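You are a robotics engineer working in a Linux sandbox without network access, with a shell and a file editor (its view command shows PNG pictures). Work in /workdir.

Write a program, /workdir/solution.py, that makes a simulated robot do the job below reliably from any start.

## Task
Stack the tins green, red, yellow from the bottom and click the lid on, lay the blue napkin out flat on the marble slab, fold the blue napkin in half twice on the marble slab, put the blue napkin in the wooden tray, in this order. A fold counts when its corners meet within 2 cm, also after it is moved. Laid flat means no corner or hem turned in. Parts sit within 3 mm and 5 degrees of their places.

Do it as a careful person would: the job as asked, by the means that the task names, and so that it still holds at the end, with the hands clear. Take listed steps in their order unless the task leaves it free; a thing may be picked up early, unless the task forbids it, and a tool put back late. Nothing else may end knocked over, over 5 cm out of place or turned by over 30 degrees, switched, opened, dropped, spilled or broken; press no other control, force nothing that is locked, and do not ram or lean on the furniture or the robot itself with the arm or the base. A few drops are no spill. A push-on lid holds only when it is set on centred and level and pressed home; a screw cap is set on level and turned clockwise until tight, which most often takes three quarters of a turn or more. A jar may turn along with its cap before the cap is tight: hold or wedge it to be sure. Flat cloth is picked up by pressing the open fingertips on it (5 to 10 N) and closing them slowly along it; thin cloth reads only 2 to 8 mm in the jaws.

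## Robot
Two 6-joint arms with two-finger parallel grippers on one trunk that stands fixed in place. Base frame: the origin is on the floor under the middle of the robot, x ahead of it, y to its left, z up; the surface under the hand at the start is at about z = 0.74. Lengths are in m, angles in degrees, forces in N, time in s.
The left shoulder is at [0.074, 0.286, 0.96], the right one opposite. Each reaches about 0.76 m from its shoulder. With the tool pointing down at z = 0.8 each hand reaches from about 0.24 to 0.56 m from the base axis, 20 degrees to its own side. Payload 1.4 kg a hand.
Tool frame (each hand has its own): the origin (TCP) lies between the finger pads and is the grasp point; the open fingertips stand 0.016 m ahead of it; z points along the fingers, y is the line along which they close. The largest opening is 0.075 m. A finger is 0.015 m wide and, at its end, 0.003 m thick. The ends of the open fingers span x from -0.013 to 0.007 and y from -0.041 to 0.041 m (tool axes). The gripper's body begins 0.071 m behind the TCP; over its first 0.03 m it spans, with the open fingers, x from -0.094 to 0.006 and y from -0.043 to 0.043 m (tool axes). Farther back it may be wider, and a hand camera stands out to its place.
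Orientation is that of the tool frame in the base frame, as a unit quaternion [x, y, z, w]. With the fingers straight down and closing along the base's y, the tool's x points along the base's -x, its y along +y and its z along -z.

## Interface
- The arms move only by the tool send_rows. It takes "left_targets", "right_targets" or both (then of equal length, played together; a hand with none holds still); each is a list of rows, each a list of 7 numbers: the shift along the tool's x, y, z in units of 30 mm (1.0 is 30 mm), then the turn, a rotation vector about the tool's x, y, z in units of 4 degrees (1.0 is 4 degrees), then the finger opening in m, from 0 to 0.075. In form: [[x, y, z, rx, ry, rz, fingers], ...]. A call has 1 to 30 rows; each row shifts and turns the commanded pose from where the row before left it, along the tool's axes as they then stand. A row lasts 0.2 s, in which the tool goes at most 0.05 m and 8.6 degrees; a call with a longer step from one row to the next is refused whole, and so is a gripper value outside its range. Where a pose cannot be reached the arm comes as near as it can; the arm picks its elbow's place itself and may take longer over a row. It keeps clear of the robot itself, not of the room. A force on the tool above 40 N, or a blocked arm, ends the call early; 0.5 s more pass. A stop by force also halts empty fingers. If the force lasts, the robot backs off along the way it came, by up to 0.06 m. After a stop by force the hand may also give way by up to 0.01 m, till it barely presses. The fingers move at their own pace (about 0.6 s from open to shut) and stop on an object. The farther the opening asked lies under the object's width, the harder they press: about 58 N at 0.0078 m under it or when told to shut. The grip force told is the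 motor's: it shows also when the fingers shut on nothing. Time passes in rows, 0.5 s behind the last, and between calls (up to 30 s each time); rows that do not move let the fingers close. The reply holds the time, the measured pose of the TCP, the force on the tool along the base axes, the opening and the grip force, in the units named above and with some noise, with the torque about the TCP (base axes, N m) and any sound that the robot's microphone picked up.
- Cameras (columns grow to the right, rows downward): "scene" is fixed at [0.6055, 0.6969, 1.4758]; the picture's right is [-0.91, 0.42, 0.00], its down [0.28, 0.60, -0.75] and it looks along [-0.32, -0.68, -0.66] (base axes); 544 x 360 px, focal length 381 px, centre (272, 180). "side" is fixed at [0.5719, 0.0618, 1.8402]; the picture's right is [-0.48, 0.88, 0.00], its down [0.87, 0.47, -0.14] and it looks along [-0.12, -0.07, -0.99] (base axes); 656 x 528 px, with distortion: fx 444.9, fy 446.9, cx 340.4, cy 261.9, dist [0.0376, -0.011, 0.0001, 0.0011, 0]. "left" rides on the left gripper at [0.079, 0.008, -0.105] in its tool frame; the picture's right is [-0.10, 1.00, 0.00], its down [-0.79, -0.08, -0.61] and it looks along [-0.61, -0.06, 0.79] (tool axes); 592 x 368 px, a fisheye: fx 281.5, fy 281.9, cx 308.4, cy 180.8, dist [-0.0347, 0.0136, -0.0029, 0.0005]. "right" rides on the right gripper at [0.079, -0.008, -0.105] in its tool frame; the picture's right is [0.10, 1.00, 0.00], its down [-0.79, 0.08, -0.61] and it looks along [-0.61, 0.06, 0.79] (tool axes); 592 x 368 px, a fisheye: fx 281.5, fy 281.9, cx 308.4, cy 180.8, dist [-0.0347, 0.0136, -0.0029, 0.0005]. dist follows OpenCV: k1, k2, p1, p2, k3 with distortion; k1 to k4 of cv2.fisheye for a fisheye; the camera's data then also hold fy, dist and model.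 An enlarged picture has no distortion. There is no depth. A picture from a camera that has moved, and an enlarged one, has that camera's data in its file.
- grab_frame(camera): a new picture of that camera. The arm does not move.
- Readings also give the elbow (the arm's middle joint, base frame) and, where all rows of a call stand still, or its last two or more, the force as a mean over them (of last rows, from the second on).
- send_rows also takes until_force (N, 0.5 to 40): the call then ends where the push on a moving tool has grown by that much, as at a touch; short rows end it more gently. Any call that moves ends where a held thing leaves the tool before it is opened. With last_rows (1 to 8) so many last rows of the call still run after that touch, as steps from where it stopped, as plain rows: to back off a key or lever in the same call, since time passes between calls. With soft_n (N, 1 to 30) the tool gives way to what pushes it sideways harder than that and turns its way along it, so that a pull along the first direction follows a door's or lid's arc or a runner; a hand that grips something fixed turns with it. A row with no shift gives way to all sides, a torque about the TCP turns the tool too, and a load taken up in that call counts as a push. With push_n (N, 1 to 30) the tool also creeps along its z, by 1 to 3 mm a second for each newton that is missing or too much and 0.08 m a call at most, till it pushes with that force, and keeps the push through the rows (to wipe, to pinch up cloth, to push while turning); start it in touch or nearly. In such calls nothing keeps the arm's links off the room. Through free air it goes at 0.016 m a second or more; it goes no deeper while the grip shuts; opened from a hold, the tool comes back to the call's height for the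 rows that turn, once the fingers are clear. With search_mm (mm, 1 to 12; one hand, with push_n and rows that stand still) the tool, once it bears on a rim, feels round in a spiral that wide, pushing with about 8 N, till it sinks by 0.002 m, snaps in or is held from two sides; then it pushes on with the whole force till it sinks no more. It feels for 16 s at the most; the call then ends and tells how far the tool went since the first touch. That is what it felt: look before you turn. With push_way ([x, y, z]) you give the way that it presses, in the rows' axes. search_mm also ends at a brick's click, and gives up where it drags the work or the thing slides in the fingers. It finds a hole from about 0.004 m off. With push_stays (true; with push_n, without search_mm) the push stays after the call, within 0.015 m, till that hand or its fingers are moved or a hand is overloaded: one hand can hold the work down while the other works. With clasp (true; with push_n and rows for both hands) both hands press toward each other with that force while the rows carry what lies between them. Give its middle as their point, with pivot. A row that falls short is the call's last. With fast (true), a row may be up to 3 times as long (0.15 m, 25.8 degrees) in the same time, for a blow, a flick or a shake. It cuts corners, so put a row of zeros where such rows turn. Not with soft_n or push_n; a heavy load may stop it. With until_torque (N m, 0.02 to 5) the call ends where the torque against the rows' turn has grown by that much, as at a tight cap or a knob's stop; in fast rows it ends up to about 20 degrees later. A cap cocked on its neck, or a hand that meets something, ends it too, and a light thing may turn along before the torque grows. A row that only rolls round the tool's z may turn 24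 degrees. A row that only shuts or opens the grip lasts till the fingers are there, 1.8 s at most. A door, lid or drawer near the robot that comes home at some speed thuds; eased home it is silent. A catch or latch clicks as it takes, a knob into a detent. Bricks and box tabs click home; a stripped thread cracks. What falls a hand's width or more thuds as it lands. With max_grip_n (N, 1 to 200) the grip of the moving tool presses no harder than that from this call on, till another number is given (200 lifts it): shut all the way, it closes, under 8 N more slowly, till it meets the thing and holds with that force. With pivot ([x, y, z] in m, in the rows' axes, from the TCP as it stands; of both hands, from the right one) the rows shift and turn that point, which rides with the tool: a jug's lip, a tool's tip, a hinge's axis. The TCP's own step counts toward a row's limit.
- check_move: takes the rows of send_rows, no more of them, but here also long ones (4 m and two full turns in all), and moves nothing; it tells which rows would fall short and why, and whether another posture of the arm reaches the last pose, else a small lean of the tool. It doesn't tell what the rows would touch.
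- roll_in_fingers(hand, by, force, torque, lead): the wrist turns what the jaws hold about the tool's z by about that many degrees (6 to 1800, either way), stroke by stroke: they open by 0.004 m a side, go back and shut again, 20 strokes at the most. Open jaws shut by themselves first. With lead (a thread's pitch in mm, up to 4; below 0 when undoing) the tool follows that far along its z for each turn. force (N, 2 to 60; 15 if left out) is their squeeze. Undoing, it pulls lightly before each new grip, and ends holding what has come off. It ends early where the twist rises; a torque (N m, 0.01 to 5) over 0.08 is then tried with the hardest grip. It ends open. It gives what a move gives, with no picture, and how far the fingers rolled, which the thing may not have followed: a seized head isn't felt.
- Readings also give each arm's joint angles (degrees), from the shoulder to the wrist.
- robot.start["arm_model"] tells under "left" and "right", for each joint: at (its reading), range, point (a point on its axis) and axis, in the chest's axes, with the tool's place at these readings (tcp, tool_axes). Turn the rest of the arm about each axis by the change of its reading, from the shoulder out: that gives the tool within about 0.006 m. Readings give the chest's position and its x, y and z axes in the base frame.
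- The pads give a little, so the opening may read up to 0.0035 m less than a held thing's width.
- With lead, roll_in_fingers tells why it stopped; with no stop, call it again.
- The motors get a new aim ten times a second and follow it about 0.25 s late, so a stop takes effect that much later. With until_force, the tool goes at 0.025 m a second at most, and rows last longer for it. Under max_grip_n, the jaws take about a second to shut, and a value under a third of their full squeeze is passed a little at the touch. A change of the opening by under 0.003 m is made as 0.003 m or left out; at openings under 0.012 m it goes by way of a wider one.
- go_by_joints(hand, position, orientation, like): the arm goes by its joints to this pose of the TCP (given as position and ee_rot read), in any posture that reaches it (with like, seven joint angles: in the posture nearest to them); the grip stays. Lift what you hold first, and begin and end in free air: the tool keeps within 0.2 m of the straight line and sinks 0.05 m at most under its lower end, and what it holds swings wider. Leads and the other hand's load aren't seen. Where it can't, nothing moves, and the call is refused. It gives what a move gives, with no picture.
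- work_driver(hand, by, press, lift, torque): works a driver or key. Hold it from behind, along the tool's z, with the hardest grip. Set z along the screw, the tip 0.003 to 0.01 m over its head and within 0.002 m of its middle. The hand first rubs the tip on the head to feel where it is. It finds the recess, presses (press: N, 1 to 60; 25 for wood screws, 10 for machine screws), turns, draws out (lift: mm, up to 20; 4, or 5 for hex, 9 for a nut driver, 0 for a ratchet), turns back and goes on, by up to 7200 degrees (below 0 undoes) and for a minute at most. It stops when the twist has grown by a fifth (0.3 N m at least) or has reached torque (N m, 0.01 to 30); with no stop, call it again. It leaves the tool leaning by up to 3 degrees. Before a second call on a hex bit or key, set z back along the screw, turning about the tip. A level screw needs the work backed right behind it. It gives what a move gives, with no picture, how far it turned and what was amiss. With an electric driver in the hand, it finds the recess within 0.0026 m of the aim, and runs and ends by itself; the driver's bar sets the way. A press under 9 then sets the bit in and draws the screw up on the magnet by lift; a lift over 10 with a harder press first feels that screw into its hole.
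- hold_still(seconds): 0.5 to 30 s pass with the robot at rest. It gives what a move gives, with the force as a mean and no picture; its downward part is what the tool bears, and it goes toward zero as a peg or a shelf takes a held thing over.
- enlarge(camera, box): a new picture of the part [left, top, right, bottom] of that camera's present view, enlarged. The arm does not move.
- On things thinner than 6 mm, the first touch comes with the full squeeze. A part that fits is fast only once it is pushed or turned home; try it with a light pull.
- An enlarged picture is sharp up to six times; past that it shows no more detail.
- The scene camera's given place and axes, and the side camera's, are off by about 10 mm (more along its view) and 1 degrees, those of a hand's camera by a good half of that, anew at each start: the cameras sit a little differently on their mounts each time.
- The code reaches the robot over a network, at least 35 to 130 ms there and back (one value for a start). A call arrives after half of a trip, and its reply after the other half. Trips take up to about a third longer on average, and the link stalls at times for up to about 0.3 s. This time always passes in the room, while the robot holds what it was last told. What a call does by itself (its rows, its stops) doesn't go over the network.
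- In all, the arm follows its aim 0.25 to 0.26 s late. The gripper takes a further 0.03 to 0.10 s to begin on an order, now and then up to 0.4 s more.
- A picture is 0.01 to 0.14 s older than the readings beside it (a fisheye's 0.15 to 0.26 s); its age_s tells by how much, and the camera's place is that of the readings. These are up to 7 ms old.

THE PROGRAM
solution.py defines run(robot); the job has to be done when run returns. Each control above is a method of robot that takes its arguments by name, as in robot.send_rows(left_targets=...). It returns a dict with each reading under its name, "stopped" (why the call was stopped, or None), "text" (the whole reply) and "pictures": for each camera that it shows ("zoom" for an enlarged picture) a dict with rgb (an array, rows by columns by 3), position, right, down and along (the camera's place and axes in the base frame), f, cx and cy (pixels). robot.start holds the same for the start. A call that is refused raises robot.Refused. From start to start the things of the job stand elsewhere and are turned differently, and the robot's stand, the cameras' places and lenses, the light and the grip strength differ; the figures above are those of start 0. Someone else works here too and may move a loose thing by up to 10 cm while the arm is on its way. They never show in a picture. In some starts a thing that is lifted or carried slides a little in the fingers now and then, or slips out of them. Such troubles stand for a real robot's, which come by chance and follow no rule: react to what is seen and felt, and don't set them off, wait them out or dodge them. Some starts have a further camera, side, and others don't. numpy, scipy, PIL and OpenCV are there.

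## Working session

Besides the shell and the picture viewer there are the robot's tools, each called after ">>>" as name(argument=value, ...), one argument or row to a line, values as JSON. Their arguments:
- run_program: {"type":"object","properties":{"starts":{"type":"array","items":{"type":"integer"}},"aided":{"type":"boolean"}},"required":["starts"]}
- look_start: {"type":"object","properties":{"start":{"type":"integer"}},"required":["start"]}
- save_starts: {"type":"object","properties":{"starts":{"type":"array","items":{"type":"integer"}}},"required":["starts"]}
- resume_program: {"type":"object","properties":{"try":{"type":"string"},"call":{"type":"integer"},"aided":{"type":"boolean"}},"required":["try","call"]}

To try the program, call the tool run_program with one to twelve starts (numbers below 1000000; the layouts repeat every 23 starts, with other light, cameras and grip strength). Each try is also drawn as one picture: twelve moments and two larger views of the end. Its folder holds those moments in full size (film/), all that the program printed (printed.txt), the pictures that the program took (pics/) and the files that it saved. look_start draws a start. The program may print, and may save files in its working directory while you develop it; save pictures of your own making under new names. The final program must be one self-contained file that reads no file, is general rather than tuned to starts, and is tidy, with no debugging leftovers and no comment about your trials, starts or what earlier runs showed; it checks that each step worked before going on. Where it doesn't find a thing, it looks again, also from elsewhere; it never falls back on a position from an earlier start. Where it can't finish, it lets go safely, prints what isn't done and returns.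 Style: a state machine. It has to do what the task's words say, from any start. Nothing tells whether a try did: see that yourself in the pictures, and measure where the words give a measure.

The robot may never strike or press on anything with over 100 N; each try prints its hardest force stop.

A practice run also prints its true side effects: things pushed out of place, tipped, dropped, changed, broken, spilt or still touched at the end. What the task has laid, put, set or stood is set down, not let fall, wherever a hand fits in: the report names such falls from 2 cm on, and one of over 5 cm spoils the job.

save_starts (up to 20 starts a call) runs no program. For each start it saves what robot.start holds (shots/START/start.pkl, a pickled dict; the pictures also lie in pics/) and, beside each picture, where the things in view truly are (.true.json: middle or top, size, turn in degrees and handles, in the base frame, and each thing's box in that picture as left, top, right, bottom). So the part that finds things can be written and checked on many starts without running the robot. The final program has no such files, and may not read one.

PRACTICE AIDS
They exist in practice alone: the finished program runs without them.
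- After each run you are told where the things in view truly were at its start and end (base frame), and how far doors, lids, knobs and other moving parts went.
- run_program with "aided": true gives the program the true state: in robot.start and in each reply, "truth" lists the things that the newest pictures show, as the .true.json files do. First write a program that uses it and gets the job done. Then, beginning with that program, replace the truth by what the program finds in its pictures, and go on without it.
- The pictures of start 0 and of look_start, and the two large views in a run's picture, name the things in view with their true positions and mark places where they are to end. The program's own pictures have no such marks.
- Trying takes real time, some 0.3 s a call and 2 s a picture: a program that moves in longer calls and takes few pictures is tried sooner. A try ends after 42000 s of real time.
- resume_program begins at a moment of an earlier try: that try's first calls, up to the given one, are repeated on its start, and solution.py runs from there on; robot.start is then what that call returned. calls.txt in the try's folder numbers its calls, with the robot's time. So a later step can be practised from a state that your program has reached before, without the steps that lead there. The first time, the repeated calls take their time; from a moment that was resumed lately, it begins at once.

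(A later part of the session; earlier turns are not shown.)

```bash
cd /workdir && cat src/f_job.py && cat src/e_cloth.py
```

```text
# ---------------------------------------------------------------- the job

class Job:
    """The state machine: each state is a method that returns the name of the next one."""

    AFTER_SETBACK = {"calibrate": "calibrate", "find_parts": "find_parts", "move_part": "find_parts"}
    PATIENCE = {"calibrate": 4, "find_parts": 10, "fold_once": 8, "finish": 3}
    REMEDIES = ("scrape", "sweep", "scrape", "sweep", "scrape")
    MOST_PULLS = 4

    def __init__(self, robot):
        self.rig = Rig(robot)
        self.tiffin, self.napkin = Tiffin(self.rig), Napkin(self.rig)
        self.state, self.visits = "calibrate", collections.Counter()
        self.folds, self.draws, self.layings, self.remedies, self.pulls = 0, 0, 0, 0, 0

    def calibrate(self):
        self.rig.locate_slab()
        self.rig.calibrate()
        return "find_parts"

    def find_parts(self):
        if self.tiffin.next is None:
            return "find_napkin"
        self.tiffin.survey()
        return "move_part"

    def move_part(self):
        self.tiffin.move_next()
        return "move_part" if self.tiffin.next else "find_napkin"

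    def find_napkin(self):
        self.napkin.search()
        return self.next_for_napkin()

    def next_for_napkin(self):
        """The state that follows from how the napkin lies; a fold only counts while the napkin keeps its shape."""
        napkin = self.napkin
        if self.folds == 2 and napkin.is_quartered():
            napkin.locate_tray()
            if napkin.is_in_tray():
                return "finish"
            return "tuck_in" if self.rig.tray.beyond(napkin.cloth.centre) < -0.055 else "line_up"
        if self.folds == 1 and napkin.is_halved():
            return "fold_twice" if napkin.overhangs() else "slide_out"
        self.folds = 0
        if napkin.is_flat():
            if napkin.slack_line() and self.pulls < self.MOST_PULLS:
                return "smooth" if self.pulls or napkin.lies_at(napkin.board) else "slide_to_board"
            return "fold_once" if napkin.lies_at(napkin.mat) and napkin.is_on_slab() else "slide_to_mat"
        if napkin.is_nearly_flat() and self.remedies < len(self.REMEDIES):
            self.remedies += 1
            return self.REMEDIES[self.remedies - 1]
        if napkin.shows_near_hem() and not napkin.is_folded() and self.layings < 2:
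            return "lay_flat"
        return "draw_out" if napkin.is_in_reach() else "fetch"

    def fetch(self):
        self.napkin.fetch()
        return "find_napkin"

    def draw_out(self):
        stays_doubled = self.draws % 3 == 2 or self.layings and self.napkin.cloth.share < 0.55
        self.draws, self.layings, self.remedies, self.pulls = self.draws + 1, 0, 0, 0
        self.napkin.draw_out(peel=stays_doubled)
        return "stretch"

    def stretch(self):
        self.napkin.stretch()
        return self.next_for_napkin()

    def lay_flat(self):
        self.layings, self.remedies, self.pulls = self.layings + 1, 0, 0
        self.napkin.lay_flat()
        return self.next_for_napkin()

    def scrape(self):
        self.napkin.scrape()
        return self.next_for_napkin()

    def sweep(self):
        self.napkin.sweep()
        return self.next_for_napkin()

    def slide_to_board(self):
        self.napkin.slide_to(self.napkin.board, self.napkin.skew_to(self.rig.slab))
        return self.next_for_napkin()

    def smooth(self):
        self.pulls += 1
        self.napkin.smooth()
        return self.next_for_napkin()

    def slide_to_mat(self):
        self.pulls = self.MOST_PULLS
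        self.napkin.slide_to(self.napkin.mat, self.napkin.skew_to(self.rig.slab))
        return self.next_for_napkin()

    def fold_once(self):
        self.folds = 1 if self.napkin.fold_once() <= FOLD_TOLERANCE else 0
        return self.next_for_napkin()

    def slide_out(self):
        self.napkin.slide_out()
        return self.next_for_napkin()

    def fold_twice(self):
        self.folds = 2 if self.napkin.fold_twice() <= FOLD_TOLERANCE else 0
        return self.next_for_napkin()

    def line_up(self):
        if self.rig.slab.beyond(self.napkin.cloth.centre) < -0.04:
            self.napkin.line_up()
        return "put_away" if self.napkin.is_quartered() else "find_napkin"

    def put_away(self):
        self.folds = 2 if self.napkin.put_away() <= FOLD_TOLERANCE else 0
        return self.next_for_napkin()

    def tuck_in(self):
        self.napkin.slide_to(self.rig.tray.centre, self.napkin.skew_to(self.rig.tray), 10)
        return self.next_for_napkin()

    def finish(self):
        for arm in self.rig.arms:
            self.rig.rest(arm)
        return "done"

    def step(self):
        """Runs one state; after a setback the hands put down what they hold, and the robot looks again."""
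        try:
            self.state = getattr(self, self.state)()
        except (Setback, self.rig.robot.Refused) as setback:
            self.report(setback)
            self.state = self.AFTER_SETBACK.get(self.state, "find_napkin")
            with contextlib.suppress(Setback, self.rig.robot.Refused):
                self.tiffin.put_back()
                self.napkin.put_down()

    def report(self, setback):
        print(f"Setback in {self.state}: {setback}")

    def left_to_do(self):
        stacking = ["click the lid on" if name == "lid" else f"stack the {name} tin" for name in PARTS[len(self.tiffin.stack):]]
        folding = ["lay the napkin flat and fold it", "fold the napkin a second time", "put the napkin in the tray"]
        return stacking + folding[self.folds:]

    def run(self):
        while self.state != "done" and self.visits[self.state] < self.PATIENCE.get(self.state, 30):
            self.visits[self.state] += 1
            self.step()
        if self.state == "done":
            print("The job is done.")
            return
        with contextlib.suppress(Setback, self.rig.robot.Refused):
            self.finish()
        print("Not done: " + "; ".join(self.left_to_do()) + ".")


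def run(robot):
    Job(robot).run()


# ---------------------------------------------------------------- handling cloth

@dataclass
class Bite:
    """A pinch at the cloth's edge: the point on the edge, the direction into the cloth, and how much that direction matters."""
    edge: np.ndarray
    inward: np.ndarray
    keenness: float = 3.0
    depth: float = 0.028
    dip: float = np.radians(2)
    later: callable = lambda poses, yaws: 0

    @classmethod
    def astride(cls, point, across, width, keenness=30.0):
        """A pinch with both fingertips on the cloth, which raises a ridge through a point."""
        return cls(point - (width / 2 - 0.01) * across, across, keenness, width - 0.01, 0.0)

    @property
    def width(self):
        return self.depth + 0.01

    @property
    def middle(self):
        return self.edge + (self.depth - self.width / 2) * self.inward


def drape(start, end, curve=1.25):
    """Points from a high start to a low end along which hanging cloth is laid out without slack."""
    heights = np.linspace(1, 0, 7)[:, None]
    return end + level(start - end) * heights ** curve + (start - end) * UP * heights


def flap_pose(tip, onward, side, slant, angle):
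    """The pose of a hand, its camera to one side, that took cloth at a slant to the onward direction and has turned it over by an angle."""
    upright = hand_pose(tip, bearing(onward) + side * np.pi / 2, np.clip(slant, -1, 1), bearing(onward) + np.pi / 2)
    return pose(turn((angle - np.pi / 2)[..., None] * np.cross(UP, onward)) @ upright[..., :3, :3], tip)


class ClothHands:
    """Pinching cloth up, carrying it and letting it go, with one hand or both."""

    def __init__(self, rig):
        self.rig = rig
        self.holders, self.misses = [], 0

    # ------------------------------------------------------------ planning

    def pinch_options(self, arm, bite, other_balls):
        """The cheapest hand poses for a bite, the outer fingertip a little the lower, and their costs."""
        rolls, tilts = np.radians(combinations(np.arange(-112.5, 113, 7.5), np.arange(-42, 46, 6)))
        yaws = arm.outward(bite.middle) + rolls + wrap(bearing(bite.inward) - arm.outward(bite.middle), np.radians(7.5))
        fingertips = bite.middle + np.array([-1, 1])[:, None, None] * bite.width / 2 * heading(yaws + np.pi / 2)
        surfaces = self.rig.on_surface(np.concatenate([fingertips + offset for offset in ring(0, 0.012, 4)]))[..., 2]
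        lowest_edge = np.clip(0.05 * tilts, -0.008, 0.006)[:, None] * AHEAD
        middles = at_height(fingertips.mean(0), surfaces.max(0) + bite.width / 2 * np.sin(bite.dip))
        poses = hand_pose(middles, yaws, tilts) @ pose(np.eye(3), -lowest_edge)
        poses[:, :3, :3] = turn(bite.dip * np.cross(bite.inward, UP)) @ poses[:, :3, :3]
        askew = wrap(yaws + np.pi / 2 - bearing(bite.inward), np.pi)
        costs = (sum(self.rig.strain(arm, shifted(poses, lift * UP), 0.04, other_balls=other_balls) for lift in (0, 0.035))
                 + bite.keenness * askew ** 2 + bite.later(poses, yaws) + tilts ** 2 + 0.02 * rolls ** 2 + 200 * np.ptp(surfaces, axis=0))
        cheapest = np.argsort(costs)[:100]
        return poses[cheapest], costs[cheapest]

    def plan_pinches(self, bites):
        """A pose for each hand's bite, and their cost."""
        other_balls = NO_ARM if len(bites) == 2 else None
        poses, costs = zip(*(self.pinch_options(arm, bite, other_balls) for arm, bite in bites.items()))
        total = costs[0]
        if len(bites) == 2:
            first, second = (arm.balls(arm.solve(options)[0], 0.04) for arm, options in zip(bites, poses))
            apart = arms_apart(first[:, None], second)
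            total = costs[0][:, None] + costs[1] + np.where(apart > 0.012, np.maximum(1 - apart / 0.04, 0), np.inf)
        picks = np.unravel_index(total.argmin(), total.shape)
        return {arm: options[pick] for arm, options, pick in zip(bites, poses, picks)}, total.min()

    @staticmethod
    def overturn(arm, goal, twist):
        """The cost of pinching so that the wrist is overturned once it has made a twist on its way to a goal."""
        return lambda poses, yaws: 3 * np.maximum(np.abs(yaws + twist - arm.outward(goal)) - 1.85, 0) ** 2

    def stiff_carry(self, arm, way, turned):
        """The cost of pinching so that the hand, once turned, cannot keep its attitude along a way."""
        return lambda poses, yaws: 3 * np.minimum(self.rig.strain(arm, pose(turned @ poses[:, :3, :3], way[:, None]), 0.025, (), NO_ARM), 2).mean(0)

    def nearest_route(self, arm, wishes, other_balls=None, rigour=5):
        """Hand poses at the wished places; where reach and room demand it they lean about the held edge, or else wring it."""
        steps = np.array([-75, -58, -42, -28, -16, -7, 0, 7, 16, 28, 42, 58, 75])
        rolls, slants, leans = np.radians(combinations(steps[1:-1], steps, np.arange(-78, 79, 13)))
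        closing = wishes[:, None, :3, 1]
        turns = yawed(rolls) @ turn(leans[:, None] * unit(np.cross(UP, closing))) @ turn(slants[:, None] * closing)
        options = pose(turns @ wishes[:, None, :3, :3], wishes[:, None, :3, 3])
        late = 8 * np.linspace(0, 1, len(wishes))[:, None] ** 8
        costs = (0.5 + late) * leans ** 2 + (rigour + late) * (rolls ** 2 + slants ** 2) + 100 * (arm.chain.solve(options)[1] < 0)
        kept = np.arange(len(wishes))[:, None], np.argsort(costs)[:, :600]
        costs = costs[kept] + 3 * self.rig.strain(arm, options[kept], 0.025, other_balls=other_balls)
        return self.rig.cheapest_route(arm, options[kept], costs, arm.pose)

    def nearest_routes(self, wishes, rigour):
        """The same for all holding hands, which keep clear of each other."""
        plans = []
        for order in itertools.permutations(wishes):
            routes, total, balls = {}, 0.0, None if len(wishes) == 1 else NO_ARM
            for arm in order:
                routes[arm], cost = self.nearest_route(arm, wishes[arm], balls, rigour)
                total, balls = total + cost, arm.balls(arm.solve(routes[arm])[0], 0.025)[:, None]
            plans.append((routes, total))
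        routes, total = min(plans, key=lambda plan: plan[1])
        if np.isinf(total):
            raise Setback("no free way for the napkin")
        return routes

    def plan_carry(self, ways, twist, lean, rigour):
        """Routes through each hand's points; the hands turn by twist and end leaning into the last leg."""
        ways = {arm: np.array([arm.tip, *way]) for arm, way in ways.items()}
        legs = np.diff(list(ways.values()), axis=1)
        counts = np.ceil(norm(legs).max(0) / 0.044).astype(int)
        shares = np.linspace(0, 1, counts.sum() + 1)[1:]
        lean_axis = np.cross(UP, unit(level(legs[:, -1].sum(0))))
        turns = turn(lean * shares[:, None] ** 2 * lean_axis) @ yawed(twist * np.minimum(2 * shares, 1))
        wishes = {arm: pose(turns @ arm.pose[:3, :3],
                            np.concatenate([np.linspace(a, b, n + 1)[1:] for a, b, n in zip(way, way[1:], counts)]))
                  for arm, way in ways.items()}
        return self.nearest_routes(wishes, rigour)

    # ------------------------------------------------------------ doing

    @staticmethod
    def holds_cloth(arm):
        return 0.0008 < arm.opening < 0.02

    def check_hold(self, arms):
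        if not all(map(self.holds_cloth, arms)):
            raise Setback("the napkin slipped from the fingers")

    def touch(self, bites, force, misfit=lambda arm: np.zeros(3)):
        """Presses each hand's fingertips on the cloth at its bite, and again while misfit asks for a shift."""
        rig = self.rig
        for other in map(rig.other, reversed(bites)):
            if other not in self.holders:
                rig.rest(other)
        poses, cost = self.plan_pinches(bites)
        if np.isinf(cost):
            raise Setback("the napkin cannot be reached there")
        for arm, target in poses.items():
            rig.travel(arm, shifted(target, 0.035 * UP - 0.025 * target[:3, 2]), bites[arm].width)
        over = {arm: shifted(target, 0.007 * UP) for arm, target in poses.items()}
        rig.follow({arm: [shifted(target, 0.025 * UP), target] for arm, target in over.items()}, 0.015)
        for leeway in (0.0016, 0.0016, 0.0021, 0.0026, np.inf):
            rig.settle(over, 0.0012, 3)
            rig.press(dict.fromkeys(over, -force * UP), 2, 0.006)
            shifts = {arm: misfit(arm) for arm in over}
            over = {arm: shifted(over[arm], shift) for arm, shift in shifts.items() if norm(shift) > leeway}
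            if not over:
                break
            rig.follow({arm: [shifted(arm.pose, 0.012 * UP), target] for arm, target in over.items()}, 0.015)

    def pinch(self, bites):
        """Shuts the fingertips slowly along the cloth, the inner ones staying put; after a miss they press harder."""
        rig = self.rig
        self.touch(bites, 6 + 2 * (self.misses % 3))
        self.holders += bites
        rig.press({arm: 1.5 * bite.inward for arm, bite in bites.items()}, 1)
        shut = np.r_[np.linspace(0, 0.65, 7)[1:], 1]
        try:
            rig.send({arm: arm.shifted_aims(shut[:, None] * bite.width / 2 * bite.inward) for arm, bite in bites.items()},
                     {arm: (1 - shut) * bite.width for arm, bite in bites.items()})
        except Setback:
            rig.set_jaws(dict.fromkeys(bites, 0.0))
        self.misses = 0 if all(map(self.holds_cloth, bites)) else self.misses + 1
        if self.misses:
            self.release(bites)
            raise Setback("the cloth did not come up between the fingers")

    def gather(self, bites, lift=0.0):
        """Raises a ridge between the pressing fingertips and shuts them on it, lifted by so much; a ridge that bunches is spread again."""
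        rig = self.rig
        pressed = {arm: [arm.aim] * 4 for arm in bites}

        def brush(first, last):
            rig.send(pressed, {arm: np.linspace(first, last, 4) * bite.width for arm, bite in bites.items()})

        self.holders += bites
        try:
            brush(0.825, 0.3)
        except Setback:
            brush(0.3, 0.3)
        if lift:
            rig.send({arm: [arm.solve(shifted(arm.pose, lift * UP))[0]] * 2 for arm in bites})
        rig.set_jaws(dict.fromkeys(bites, 0.0))
        if not all(self.holds_cloth(arm) and arm.opening < 0.0066 for arm in bites):
            self.holders = []
            brush(0.3, 1)
            self.withdraw(bites)
            raise Setback("the cloth did not come up in a clean ridge")

    def pull_apart(self, spots, growth):
        """Presses both hands' shut fingertips on the cloth and draws them apart till their span has grown by so much."""
        rig = self.rig
        outward = {arm: unit(level(spot - spots[rig.other(arm)])) for arm, spot in spots.items()}
        self.touch({arm: Bite.astride(spot, outward[arm], 0.0, 0.3) for arm, spot in spots.items()}, 6)
        span = norm(rig.left.tip - rig.right.tip) + growth
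        for friction, most in (0.01, 0.025), *[(0.002, 0.007)] * 3:
            lack = span - norm(rig.left.tip - rig.right.tip)
            if lack > 0.002:
                steps = np.linspace(0, min(lack / 2 + friction, most), 4)[1:, None]
                rig.send({arm: arm.shifted_aims(steps * outward[arm]) for arm in spots})
        rig.swing({arm: arm.solve(shifted(arm.pose, 0.002 * UP))[0] for arm in spots}, 0.015)
        self.withdraw(spots)

    def scoop(self, arm, corner, legs, goal):
        """Takes a corner that overhangs the slab by its faces, so that it can be turned over ahead onto a goal; returns the grip's slant."""
        rig, gape = self.rig, 0.03
        depth = min(0.015, 0.72 * (rig.slab.beyond(corner) - 0.003))
        sides, slants = combinations([-1, 1], np.radians(np.arange(20, 71, 5)))
        pointings = bearing(legs[0]) + slants
        grips = hand_pose(corner + 0.0115 * legs.sum(0) + 0.005 * UP, pointings + sides * np.pi / 2, np.radians(62), pointings)
        unders = pose(grips[:, :3, :3], at_height(corner + depth * legs.sum(0), rig.table)) @ pose(np.eye(3), -gape / 2 * sides[:, None] * LEFT)
        readies = shifted(unders, 0.003 * UP - 0.035 * heading(pointings))
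        ends = flap_pose(goal + 0.015 * UP, AHEAD, sides, slants, np.radians(np.arange(70, 121, 5))[:, None])
        rig.rest(rig.other(arm))
        costs = (rig.strain(arm, shifted(np.array([unders, readies]), 0.04 * UP), gape).sum(0)
                 - 0.3 * (arm.solve(ends)[1] > 4).sum(0) + 1.2 * np.abs(slants - 0.8))
        if np.isinf(costs.min()):
            raise Setback("the napkin's corner cannot be reached there")
        best = costs.argmin()
        ready, under, grip = readies[best], unders[best], grips[best]
        rig.travel(arm, shifted(ready, 0.05 * UP), gape)
        rig.follow({arm: [shifted(ready, 0.01 * UP), ready]}, 0.015)
        rig.settle({arm: ready}, 0.0012, 3)
        rig.send({arm: arm.pushing(blend(shifted(ready, -0.004 * UP), under, np.linspace(0, 1, 13)), -2.5 * UP)})
        self.holders.append(arm)
        rig.send({arm: [arm.solve(grip)[0]] * 2}, {arm: gape * np.array([0.7, 0.45])})
        rig.settle({arm: grip}, 0.0012, 3)
        rig.set_jaws({arm: 0.0})
        if not 0.0014 < arm.opening < 0.0066:
            self.release([arm])
            raise Setback("the fingers did not catch both layers")
        return slants[best]

    def sweep(self, arm, spot, outward):
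        """Pins the cloth at a spot with one fingertip while the other, a little higher, brushes outward over it."""
        bite = Bite(spot, -outward, 10.0, 0.004, np.radians(-2))
        openings = np.linspace(bite.width, JAW_OPEN, 10)[1:]
        self.touch({arm: bite}, 4)
        self.rig.send({arm: arm.shifted_aims(0.6 * (openings - bite.width)[:, None] * outward)}, {arm: openings})
        self.withdraw([arm])

    def carry(self, ways, twist=0.0, lean=0.0, pace=0.03, rigour=5):
        """Takes the holding hands through their points, pausing at the top."""
        routes = self.plan_carry(ways, twist, lean, rigour)
        heights = np.mean(list(routes.values()), axis=0)[:, 2, 3]
        stops = sorted({0, 1 + heights.argmax(), len(heights)})
        for first, last in zip(stops, stops[1:]):
            self.rig.follow({arm: route[first:last] for arm, route in routes.items()}, pace)
            self.check_hold(ways)

    def turn_over(self, origins, slants, onward, pace, stations):
        """Takes an end, which each hand took at a slant to the onward direction, through stations: how far onward
        and up from each hand's origin, and by how many degrees it is turned over."""
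        steps, angles = np.array(stations)[:, :2] @ [onward, UP], np.radians(stations)[:, 2]
        sides = {arm: -np.sign(arm.pose[:3, 1] @ yawed(slant) @ onward) for arm, slant in slants.items()}
        routes = self.nearest_routes({arm: flap_pose(origins[arm] + steps, onward, sides[arm], slants[arm], angles) for arm in sides}, 10)
        self.rig.follow(routes, pace)
        self.check_hold(routes)

    def release(self, arms):
        """Opens the jaws and draws the fingers out backwards."""
        rig, arms = self.rig, list(arms)
        self.holders = [arm for arm in self.holders if arm not in arms]
        rig.set_jaws(dict.fromkeys(arms, 0.025))
        self.withdraw(arms)

    def withdraw(self, arms):
        steps = np.array([[0, 0.002], [0.012, 0.002], [0.024, 0.002], [0.035, 0.004], [0.04, 0.015], [0.04, 0.035]])
        self.rig.follow({arm: self.nearest_route(arm, shifted(arm.pose, steps @ [-arm.pose[:3, 2], UP]))[0]
                         for arm in arms}, 0.014)

    def plan_slide(self, arm, start, goal, twist, facing, leads):
        """The cost of sliding cloth with an arm, that arm, and its hand's poses."""
        rig, best_lead = self.rig, leads[0]
        yaws, tilts, leads = combinations(facing + np.radians(np.arange(0, 360, 15)), np.radians(np.arange(-40, 41, 10)), leads)
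        shares = np.linspace(0, 1, int(max(norm(goal - start) / 0.014, abs(twist) / 0.08)) + 4)[:, None]
        chords = shares * np.sinc(shares * twist / 2 / np.pi) / np.sinc(twist / 2 / np.pi)
        middles = start + chords[..., None] * (yawed((shares - 1) * twist / 2) @ (goal - start))
        tips = middles + leads[:, None] * heading(facing + shares * twist)
        floor = rig.on_surface(goal)[2]
        poses = hand_pose(at_height(tips, floor + 0.006), yaws + shares * twist, tilts)
        stations = poses[np.linspace(0, len(poses) - 1, 5).astype(int)]
        costs = (sum(rig.strain(arm, shifted(stations, lift * UP), JAW_OPEN, (), NO_ARM).sum(0) for lift in (0, 0.035))
                 + 2 * wrap(yaws - facing, np.pi) ** 2 + tilts ** 2 + 30 * np.abs(leads - best_lead)
                 + 10 * (rig.on_surface(tips + ring(0, 0.015, 4)[:, None, None])[..., 2] != floor).any(1).mean(0))
        return costs.min(), arm, poses[:, costs.argmin()]

    def slide(self, start, goal, twist, facing, leads, force=6):
        """Moves flat cloth like a sheet, its middle from start to goal, under open fingertips that face a bearing.

        They press at one of the leads ahead of its middle, the first if they can.
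        """
        rig = self.rig
        cost, arm, poses = min((self.plan_slide(arm, start, goal, twist, facing, leads) for arm in rig.arms), key=lambda plan: plan[0])
        if np.isinf(cost):
            raise Setback("the napkin cannot be slid there")
        rig.rest(rig.other(arm))
        rig.travel(arm, shifted(poses[0], 0.035 * UP))
        rig.go(arm, poses[0], 0.015)
        rig.settle({arm: poses[0]}, 0.0015, 2)
        rig.press({arm: -force * UP}, 3)
        track, touched = arm.pushing(poses, -force * UP), arm.tip
        rig.send({arm: track[1:] - track[0] + arm.aim})
        lag = level(poses[-1, :3, 3] - poses[0, :3, 3] + touched - arm.tip)
        rig.swing({arm: arm.aim + arm.pushing(shifted(poses[-1], lag), -force * UP) - track[-1]}, 0.012)
        rig.swing({arm: arm.solve(shifted(arm.pose, 0.002 * UP))[0]}, 0.015)
        rig.go(arm, shifted(poses[-1], 0.035 * UP), 0.015)
```

```bash
cd /workdir && cat src/b3_napkin.py && cat exp/common.py && cat exp/k.py && cat exp/loop.py
```

```text
# ---------------------------------------------------------------- seeing the napkin and the tray

def looks_like_tray(rgb):
    red, green, blue = np.moveaxis(rgb, -1, 0)
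    return (green - blue < 0.49 * (red - blue)) & (red > 1.25 * blue) & (green > 0.42 * red) & (red > 40)


def find_tray(view, around):
    """The tray's place near a point, on that level, and how well a reddish square fits there."""
    plan = Plan(around, 0.3, 0.002)
    rgb = view.sample(plan.points)
    napkin = morph(blueness(rgb) > 0.16, cv2.MORPH_CLOSE, 8)
    votes = np.where(looks_like_tray(rgb) | napkin, 1.0 - 0.3 * napkin, -1.0 * (looks_like_wood(rgb) | looks_like_marble(rgb)))
    return best_square(plan, votes * view.shows(plan.points), TRAY_SIDE)


def blueness(rgb):
    return np.log((rgb[..., 2] + 12) / (rgb[..., 0] + 12))


def tints(views, points, unseen=0.0):
    """The blueness at points, each from the first view that shows it."""
    found = np.select([view.shows(points) for view in views], [blueness(view.sample(points)) for view in views], unseen)
    return np.clip(found, -0.18, 0.3).astype(np.float32)


def nearest_stripe(views, point, across):
    """The shift from a point to the middle of the nearest of the stripes that lie side by side along a direction."""
    steps, between_colours = np.arange(-62, 63) / 2000, 0.09
    strip = point + steps[:, None, None] * across + np.linspace(-0.012, 0.012, 25)[:, None] * np.cross(UP, across)
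    paleness = between_colours - tints(views, strip, between_colours).mean(1)
    shifts = steps[np.abs(steps) <= CHECK_PITCH / 2]
    stripes = np.maximum(STRIPE_WIDTH - np.abs(wrap(steps - shifts[:, None], CHECK_PITCH)), 0)
    return shifts[np.argmax(stripes @ (paleness * np.hanning(len(steps))))] * across


def morph(mask, operation, radius):
    kernel = cv2.getStructuringElement(cv2.MORPH_ELLIPSE, (2 * radius + 1, 2 * radius + 1))
    return cv2.morphologyEx(mask.astype(np.uint8), operation, kernel) > 0


def weave_of(blue, mask):
    """The local direction of the check, as complex numbers with four times its bearing."""
    down, across = np.gradient(cv2.GaussianBlur(blue.astype(np.float32), (0, 0), 2))
    weights = np.hypot(down, across) * morph(mask, cv2.MORPH_ERODE, 4)
    angles = 4 * np.arctan2(down, across)
    real, imaginary, total = (cv2.GaussianBlur(weights * part, (0, 0), 14) for part in (np.cos(angles), np.sin(angles), 1))
    return (real + 1j * imaginary) / (total + 1e-4)


def fit_line(points, start, end, doubt=0.02):
    """Shifts the ends of a stretch sideways, by about doubt at most, onto the line that most of the points follow."""
    along = unit(level(end - start))
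    across = np.cross(UP, along)
    shares = (points - start) @ along / norm(level(end - start))
    shifts = consensus(np.c_[1 - shares, shares], (points - start) @ across, np.ones(len(points)), np.full(2, doubt), 0.003)
    return np.array([start, end]) + shifts[:, None] * across


def legs_of(corners):
    """For each corner of a four-sided figure, the directions of its sides: lengthwise, then across."""
    return unit(corners[[[1, 3], [0, 2], [3, 1], [2, 0]]] - corners[:, None])


class Cloth:
    """The napkin's silhouette on a plan with millimetre cells, pieced together from views."""

    def __init__(self, plan, views):
        self.plan, self.views = plan, views
        shown, blue, stripes = np.zeros((3, *plan.points.shape[:2]), bool)
        for view in views:
            rgb, fresh = view.sample(plan.points), view.shows(plan.points) & ~shown
            tint = cv2.GaussianBlur(blueness(rgb), (0, 0), 1)
            blue |= morph(fresh & (tint > 0.16) & (rgb[..., 2] > rgb[..., 0] + 14), cv2.MORPH_OPEN, 1)
            stripes |= fresh & (tint > -0.115) & (rgb[..., 0] < view.glare)
            shown |= fresh
        stripes = morph(stripes & morph(blue, cv2.MORPH_DILATE, 9), cv2.MORPH_OPEN, 2)
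        labels, _ = ndimage.label(ndimage.binary_fill_holes(morph(blue | stripes, cv2.MORPH_CLOSE, 9)))
        self.mask = mask = (labels > 0) & (labels == np.bincount(labels.ravel(), blue.ravel()).argmax())
        self.share = mask.sum() * (plan.cell / NAPKIN_SIDE) ** 2
        if self.share < 0.03:
            raise Setback("the napkin is not in sight")
        self.centre = plan.points[mask].mean(0)
        self.hidden = plan.points[morph(mask, cv2.MORPH_DILATE, 12) & ~shown][::40]
        columns, rows = cv2.findContours(mask.astype(np.uint8), cv2.RETR_EXTERNAL, cv2.CHAIN_APPROX_NONE)[0][0][::3, 0].T
        weave = weave_of(blue, mask)
        self.evenness = abs(weave[mask].mean())
        border, weave = plan.points[rows, columns], weave[rows, columns]
        inward = unit(np.cross(np.roll(border, -6, 0) - np.roll(border, 6, 0), UP))
        behind, ahead = (unit(level(np.roll(border, steps, 0) - border)) for steps in (12, -12))
        hemness, *leg_fits = (np.real(weave * np.exp(-4j * bearing(way))) for way in (inward, behind, ahead))
        cornerness = np.maximum(np.min(leg_fits, axis=0), 0) * np.cross(behind, ahead)[:, 2]
        in_view = morph(shown, cv2.MORPH_ERODE, 6)[rows, columns]
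        if in_view.sum() < 20:
            raise Setback("the napkin's edge is not in sight")
        self.outline, self.inward, self.hemness, self.cornerness = (part[in_view] for part in (border, inward, hemness, cornerness))

    def near_hem(self):
        """The right and left end of the longest straight hem that faces the robot."""
        facing = (self.inward[:, 0] > 0.6) & (self.hemness > 0.2)
        if facing.sum() >= 20:
            points = self.outline[facing]
            start, end = fit_line(points, *(np.median(points, 0) + [[0, -0.15, 0], [0, 0.15, 0]]), 0.08)
            along = unit(end - start)
            places, offsets = np.array([along, np.cross(along, UP)]) @ (self.outline - start).T
            hem = places[facing & (np.abs(offsets) < 0.012) & (np.abs(self.inward @ along) < 0.4)]
            if len(hem) >= 20:
                places = places[(np.abs(offsets) < 0.015) & (places > hem.min() - 0.025) & (places < hem.max() + 0.025)]
                return start + np.array([[places.min()], [places.max()]]) * along
        return np.array([self.centre, self.centre])

    def box(self):
        """The corners of the smallest rectangle round the outline: near right, far right, far left, near left."""
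        box = self.plan.place(cv2.boxPoints(cv2.minAreaRect(self.plan.cells(self.outline).astype(np.float32))))
        return at_height(box[np.argsort(bearing(box - box.mean(0)))], self.centre[2])

    def corners(self):
        """The corners of the best four-sided figure, in the same order."""
        lines = []
        for start, end in zip(self.box, np.roll(self.box, -1, 0)):
            inward = np.cross(UP, unit(end - start))
            points = self.outline[(self.inward @ inward > 0.8) & ((self.outline - start) @ inward < 0.05)]
            lines.append(np.cross(*at_height(fit_line(points, start, end), 1.0)))
        crossings = np.cross(np.roll(lines, 1, 0), lines)
        crossings = at_height(crossings / crossings[:, 2:], self.centre[2])
        return np.array([self.sharpen(*corner) for corner in zip(crossings, legs_of(crossings))])

    def sharpen(self, corner, legs):
        """Moves a corner to where the stretches of the outline next to it would meet."""
        for _ in range(2):
            places = ((self.outline - corner) @ np.linalg.pinv(legs)).T
            beside = (np.abs(places) < 0.015) & (np.abs(places[::-1] - 0.025) < 0.011)
            corner = corner + (np.array([np.median(np.r_[off[near], 0]) for off, near in zip(places, beside)]) + 0.0007) @ legs
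        return corner

    def tip(self, index):
        """The point of the outline that sticks out most at a corner."""
        return self.outline[np.argmin(self.outline @ legs_of(self.corners)[index].sum(0))]

    def hem_tint(self, inward):
        return np.median(tints(self.views, self.outline[self.inward @ inward > 0.9] + STRIPE_WIDTH / 2 * inward))

    def gaps(self, points):
        """How far points lie from the outline."""
        return cdist(points[:, :2], self.outline[:, :2]).min(1)


class Swatch:
    """The look of the napkin at one of its corners, by which that corner is found again."""

    def __init__(self, views, corner, legs):
        self.tints = self.sample(views, corner, legs, 0, 48)

    @staticmethod
    def sample(views, corner, legs, first, last):
        """The tints on a millimetre grid along a corner's legs."""
        points = corner + np.dstack(np.meshgrid(*[np.arange(first, last) / 1000] * 2)) @ legs
        return cv2.GaussianBlur(tints(views, points), (0, 0), 1.5)

    def find(self, views, guess, legs):
        """The corner's place, from 10 mm outside of a guess to 20 mm inside, and how well it fits."""
        _, fit, _, cell = cv2.minMaxLoc(cv2.matchTemplate(self.sample(views, guess, legs, -10, 68), self.tints, cv2.TM_CCOEFF_NORMED))
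        return guess + (np.array(cell) - 10) / 1000 @ legs, fit
mm=lambda x:(np.clip(x,-9.999,9.999)*1e3).round().astype(int).tolist()
def runno(): return int(os.getcwd().split('/runs/')[1][:3])
def truec(rig):
    sl=rig.slab; return sl.centre+(np.array(tru('blue napkin')['own_corners'])-SPY.truth['marble slab']['top'])@yawed(sl.yaw).T
def spread4(tag=''):
    if 'blue napkin' not in SPY.truth: return
    c=np.array(tru('blue napkin')['own_corners']); d=cdist(c,c)[np.triu_indices(4,1)]; log('SPREAD',tag,mm(d[d<0.15]),mm(c-[0,0,0.75]),'top',mm(tru('blue napkin')['top_z']-0.75))
MOMENTS={}
def moment(run,ck,call=None):
    for l in open(f'/workdir/runs/{run}/calls.txt'):
        if l.split()[0]==str(call or ck): MOMENTS[float(l.split()[1])]=(run,ck,call or ck)
def moment2(run,ck,run2,call):
    for l in open(f'/workdir/runs/{run2}/calls.txt'):
        if l.split()[0]==str(call): MOMENTS[float(l.split()[1])]=(run,ck,call)
def auto(f):
    global run
    def run(robot):
        k=min(MOMENTS,key=lambda k:abs(k-robot.start['time'])); job=quick(robot,*MOMENTS[k]); log('FROM',MOMENTS[k]); job.__dict__.setdefault('leeway',1.0)
        try: f(job,job.rig,job.napkin)
        except Exception: log(traceback.format_exc())
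        log('END')
STOP=(); ONCE=True; MAXV=3
def main(job):
    while job.state!='done' and job.visits[job.state]<MAXV and job.state not in STOP:
        s=job.state; job.visits[s]+=1; job.step()
        if s in('fold_once','fold_twice','line_up','put_away'):
            fixed('scene',job.napkin.cloth.centre,0.14 if s=='fold_once' else 0.1,s); spread4(s)
            if ONCE and (s=='put_away' and job.state!='find_napkin' or not job.folds and job.state!='find_napkin'): break
def onward(job,rig,n): job.state='find_napkin'; main(job)
def relc(rig,tag,ref=2):
    c=truec(rig); d=cdist(c,c).max(); log('REL',tag,mm(c-at_height(c[ref],rig.slab.centre[2])),'max3',mm(d),'max2',mm(cdist(c[:,:2],c[:,:2]).max()),'ref',mm(c[ref,:2]),'top',mm(tru('blue napkin')['top_z']-0.75))
_rel=ClothHands.release
def _rel2(h,arms): arms=list(arms); log('  release at',[round(a.opening*1e3,1) for a in arms]); _rel(h,arms)
ClothHands.release=_rel2
def rec(tag,rig,**k):
    if 'blue napkin' in SPY.truth: pickle.dump(dict(tag=tag,n=SPY.n,true=truec(rig),top=tru('blue napkin')['top_z'],tips={a.name:a.pose for a in rig.arms},jaws={a.name:a.opening for a in rig.arms},**k),open('rec.pkl','ab'))
def _around(name):
    f=getattr(Napkin,name)
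    def g(n):
        rec('before '+name,n.rig,est=n.cloth.corners); r=f(n); rec('after '+name,n.rig,est=n.cloth.corners,box=n.cloth.box,r=r); log('  RESULT',name,r and np.round(r*1e3)); return r
    setattr(Napkin,name,g)
for _n in('fold_once','fold_twice','line_up','put_away'): _around(_n)
_wrap(Napkin,'worst_flaw',lambda n,r:log('  flaw',mm(r[0]-n.cloth.centre)[:2],r[1].round(1)[:2],mm(r[2])))
JAM=0.0075; PP=dict(slant=0.85,a=0.021,b=0.021,d=0.03,bite=0.0115,x=0.46,z=0.01,w=0.028)
_wrap(Rig,'set_jaws',lambda rig,r,o:max(o.values())==0 and JOB[0].napkin.hands.holders and log('  shut',[round(a.opening*1e3,1) for a in o]))
_wrap(ClothHands,'pinch',lambda h,*a:rec('pinched',h.rig)); _wrap(ClothHands,'gather',lambda h,*a:rec('pinched',h.rig))
_wrap(Swatch,'find',lambda s,r,views,guess,legs,*a:rec('find',JOB[0].rig,guess=guess,legs=legs,tints=s.tints,found=r,est=JOB[0].napkin.cloth.corners))
_ns=nearest_stripe
def nearest_stripe(views,point,across):
    r=_ns(views,point,across); log('  stripe','left' if point[1]>JOB[0].napkin.cloth.centre[1] else 'right',round(r@across*1e3,1)); return r
def stat(n,tag):
    if 'blue napkin' not in SPY.truth: return
    rig=n.rig; c=truec(rig); c=c[cdist(n.cloth.corners,c).argmin(1)]; e=n.cloth.corners; LASTN['order']=cdist(e,truec(rig)).argmin(1)
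    log('NOTE',tag,'sides',mm(norm(level(np.roll(c,-1,0)-c))),mm(norm(np.roll(e,-1,0)-e)),'diag',mm(norm(level(c[2:]-c[:2]))),mm(norm(e[2:]-e[:2])),'z',mm(c[:,2]-rig.slab.centre[2]),'top',mm(tru('blue napkin')['top_z']-0.75),'open',tru('blue napkin')['lies_open'],'share',round(n.cloth.share,3),'at',mm(e.mean(0)-rig.slab.centre)[:2],round(np.degrees(n.skew_to(rig.slab))))
_f1=Napkin.fold_once
def _fold1(n):
    stat(n,'flat'); r=_f1(n)
    if 'blue napkin' in SPY.truth: c=truec(n.rig)[LASTN['order']]; e=n.cloth.corners; log('NOTE result left',mm(c[2]-c[3]),'right',mm(c[1]-c[0]),'top',mm(tru('blue napkin')['top_z']-0.75),'est',mm(r),'sides',mm(norm(np.roll(e,-1,0)-e)))
    return r
Napkin.fold_once=_fold1
_wrap(Napkin,'smooth',lambda n,r:stat(n,'smoothed'))
_wrap(Napkin,'take_middle_line',lambda n,r,*_:[close_up(n.rig,a,0.05) for a in n.rig.arms])
def _sc(h,r,arm,corner,*a):
    if 'blue napkin' in SPY.truth: log('NOTE in hand',mm(h.rig.slab.beyond(corner)),mm(sorted(apply(inverse(arm.pose),truec(h.rig)),key=norm)[:2]),arm.opening,mm(arm.tip-corner))
    close_up(h.rig,arm)
_wrap(ClothHands,'scoop',_sc)
def _lo(n,r,goal):
    if 'blue napkin' in SPY.truth: log('NOTE lower',mm(r[0]-goal),mm(sorted(truec(n.rig)-r[0],key=norm)[:2]),np.degrees(bearing(r[1])).round())
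    fixed('scene',r[0]+[-0.1,0.07,0.05],0.14,'hang')
_wrap(Napkin,'see_lower_corner',_lo)
def _so(n,r):
    if 'blue napkin' in SPY.truth: slab=n.rig.slab; near,far=n.folded[:2]; c=np.array(sorted(truec(n.rig),key=lambda p:norm(p-near))[:2]); log('NOTE overhang est',mm(slab.beyond(near)),round(bearing(far-near),2),'true',mm(slab.beyond(c)),'z',mm(c[:,2]-slab.centre[2]))
_wrap(Napkin,'slide_out',_so)
moment('212_start53',525)
STOP=('draw_out','lay_flat','fetch'); FOLD_TOLERANCE=0.025; MAXV=5
def f(job,rig,n):
    job.visits.clear(); job.pulls=4; onward(job,rig,n)
auto(f)
FOLD_TOLERANCE=0.024; LIMIT=1e9; SOFT,HARD=3600,5400
def main(job):
    el=lambda:time.time()-SPY.t0; errors=0
    while job.state!='done' and el()<HARD+500*(job.folds>0) and errors<5 and job.visits['find_parts']<10:
        s=job.state; job.visits[s]+=1
        try:
            job.step()
            if s in('fold_once','slide_out','fold_twice','line_up','put_away') and job.state!='find_napkin':
                fixed('scene',job.napkin.cloth.centre,0.14 if s in('fold_once','slide_out') else 0.1,s); spread4(s)
            if job.state=='finish' and el()<SOFT:
                log('AGAIN'); job.folds=0; job.state=job.next_for_napkin()
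        except Exception: log(traceback.format_exc()); errors+=1; job.state='find_napkin'
```

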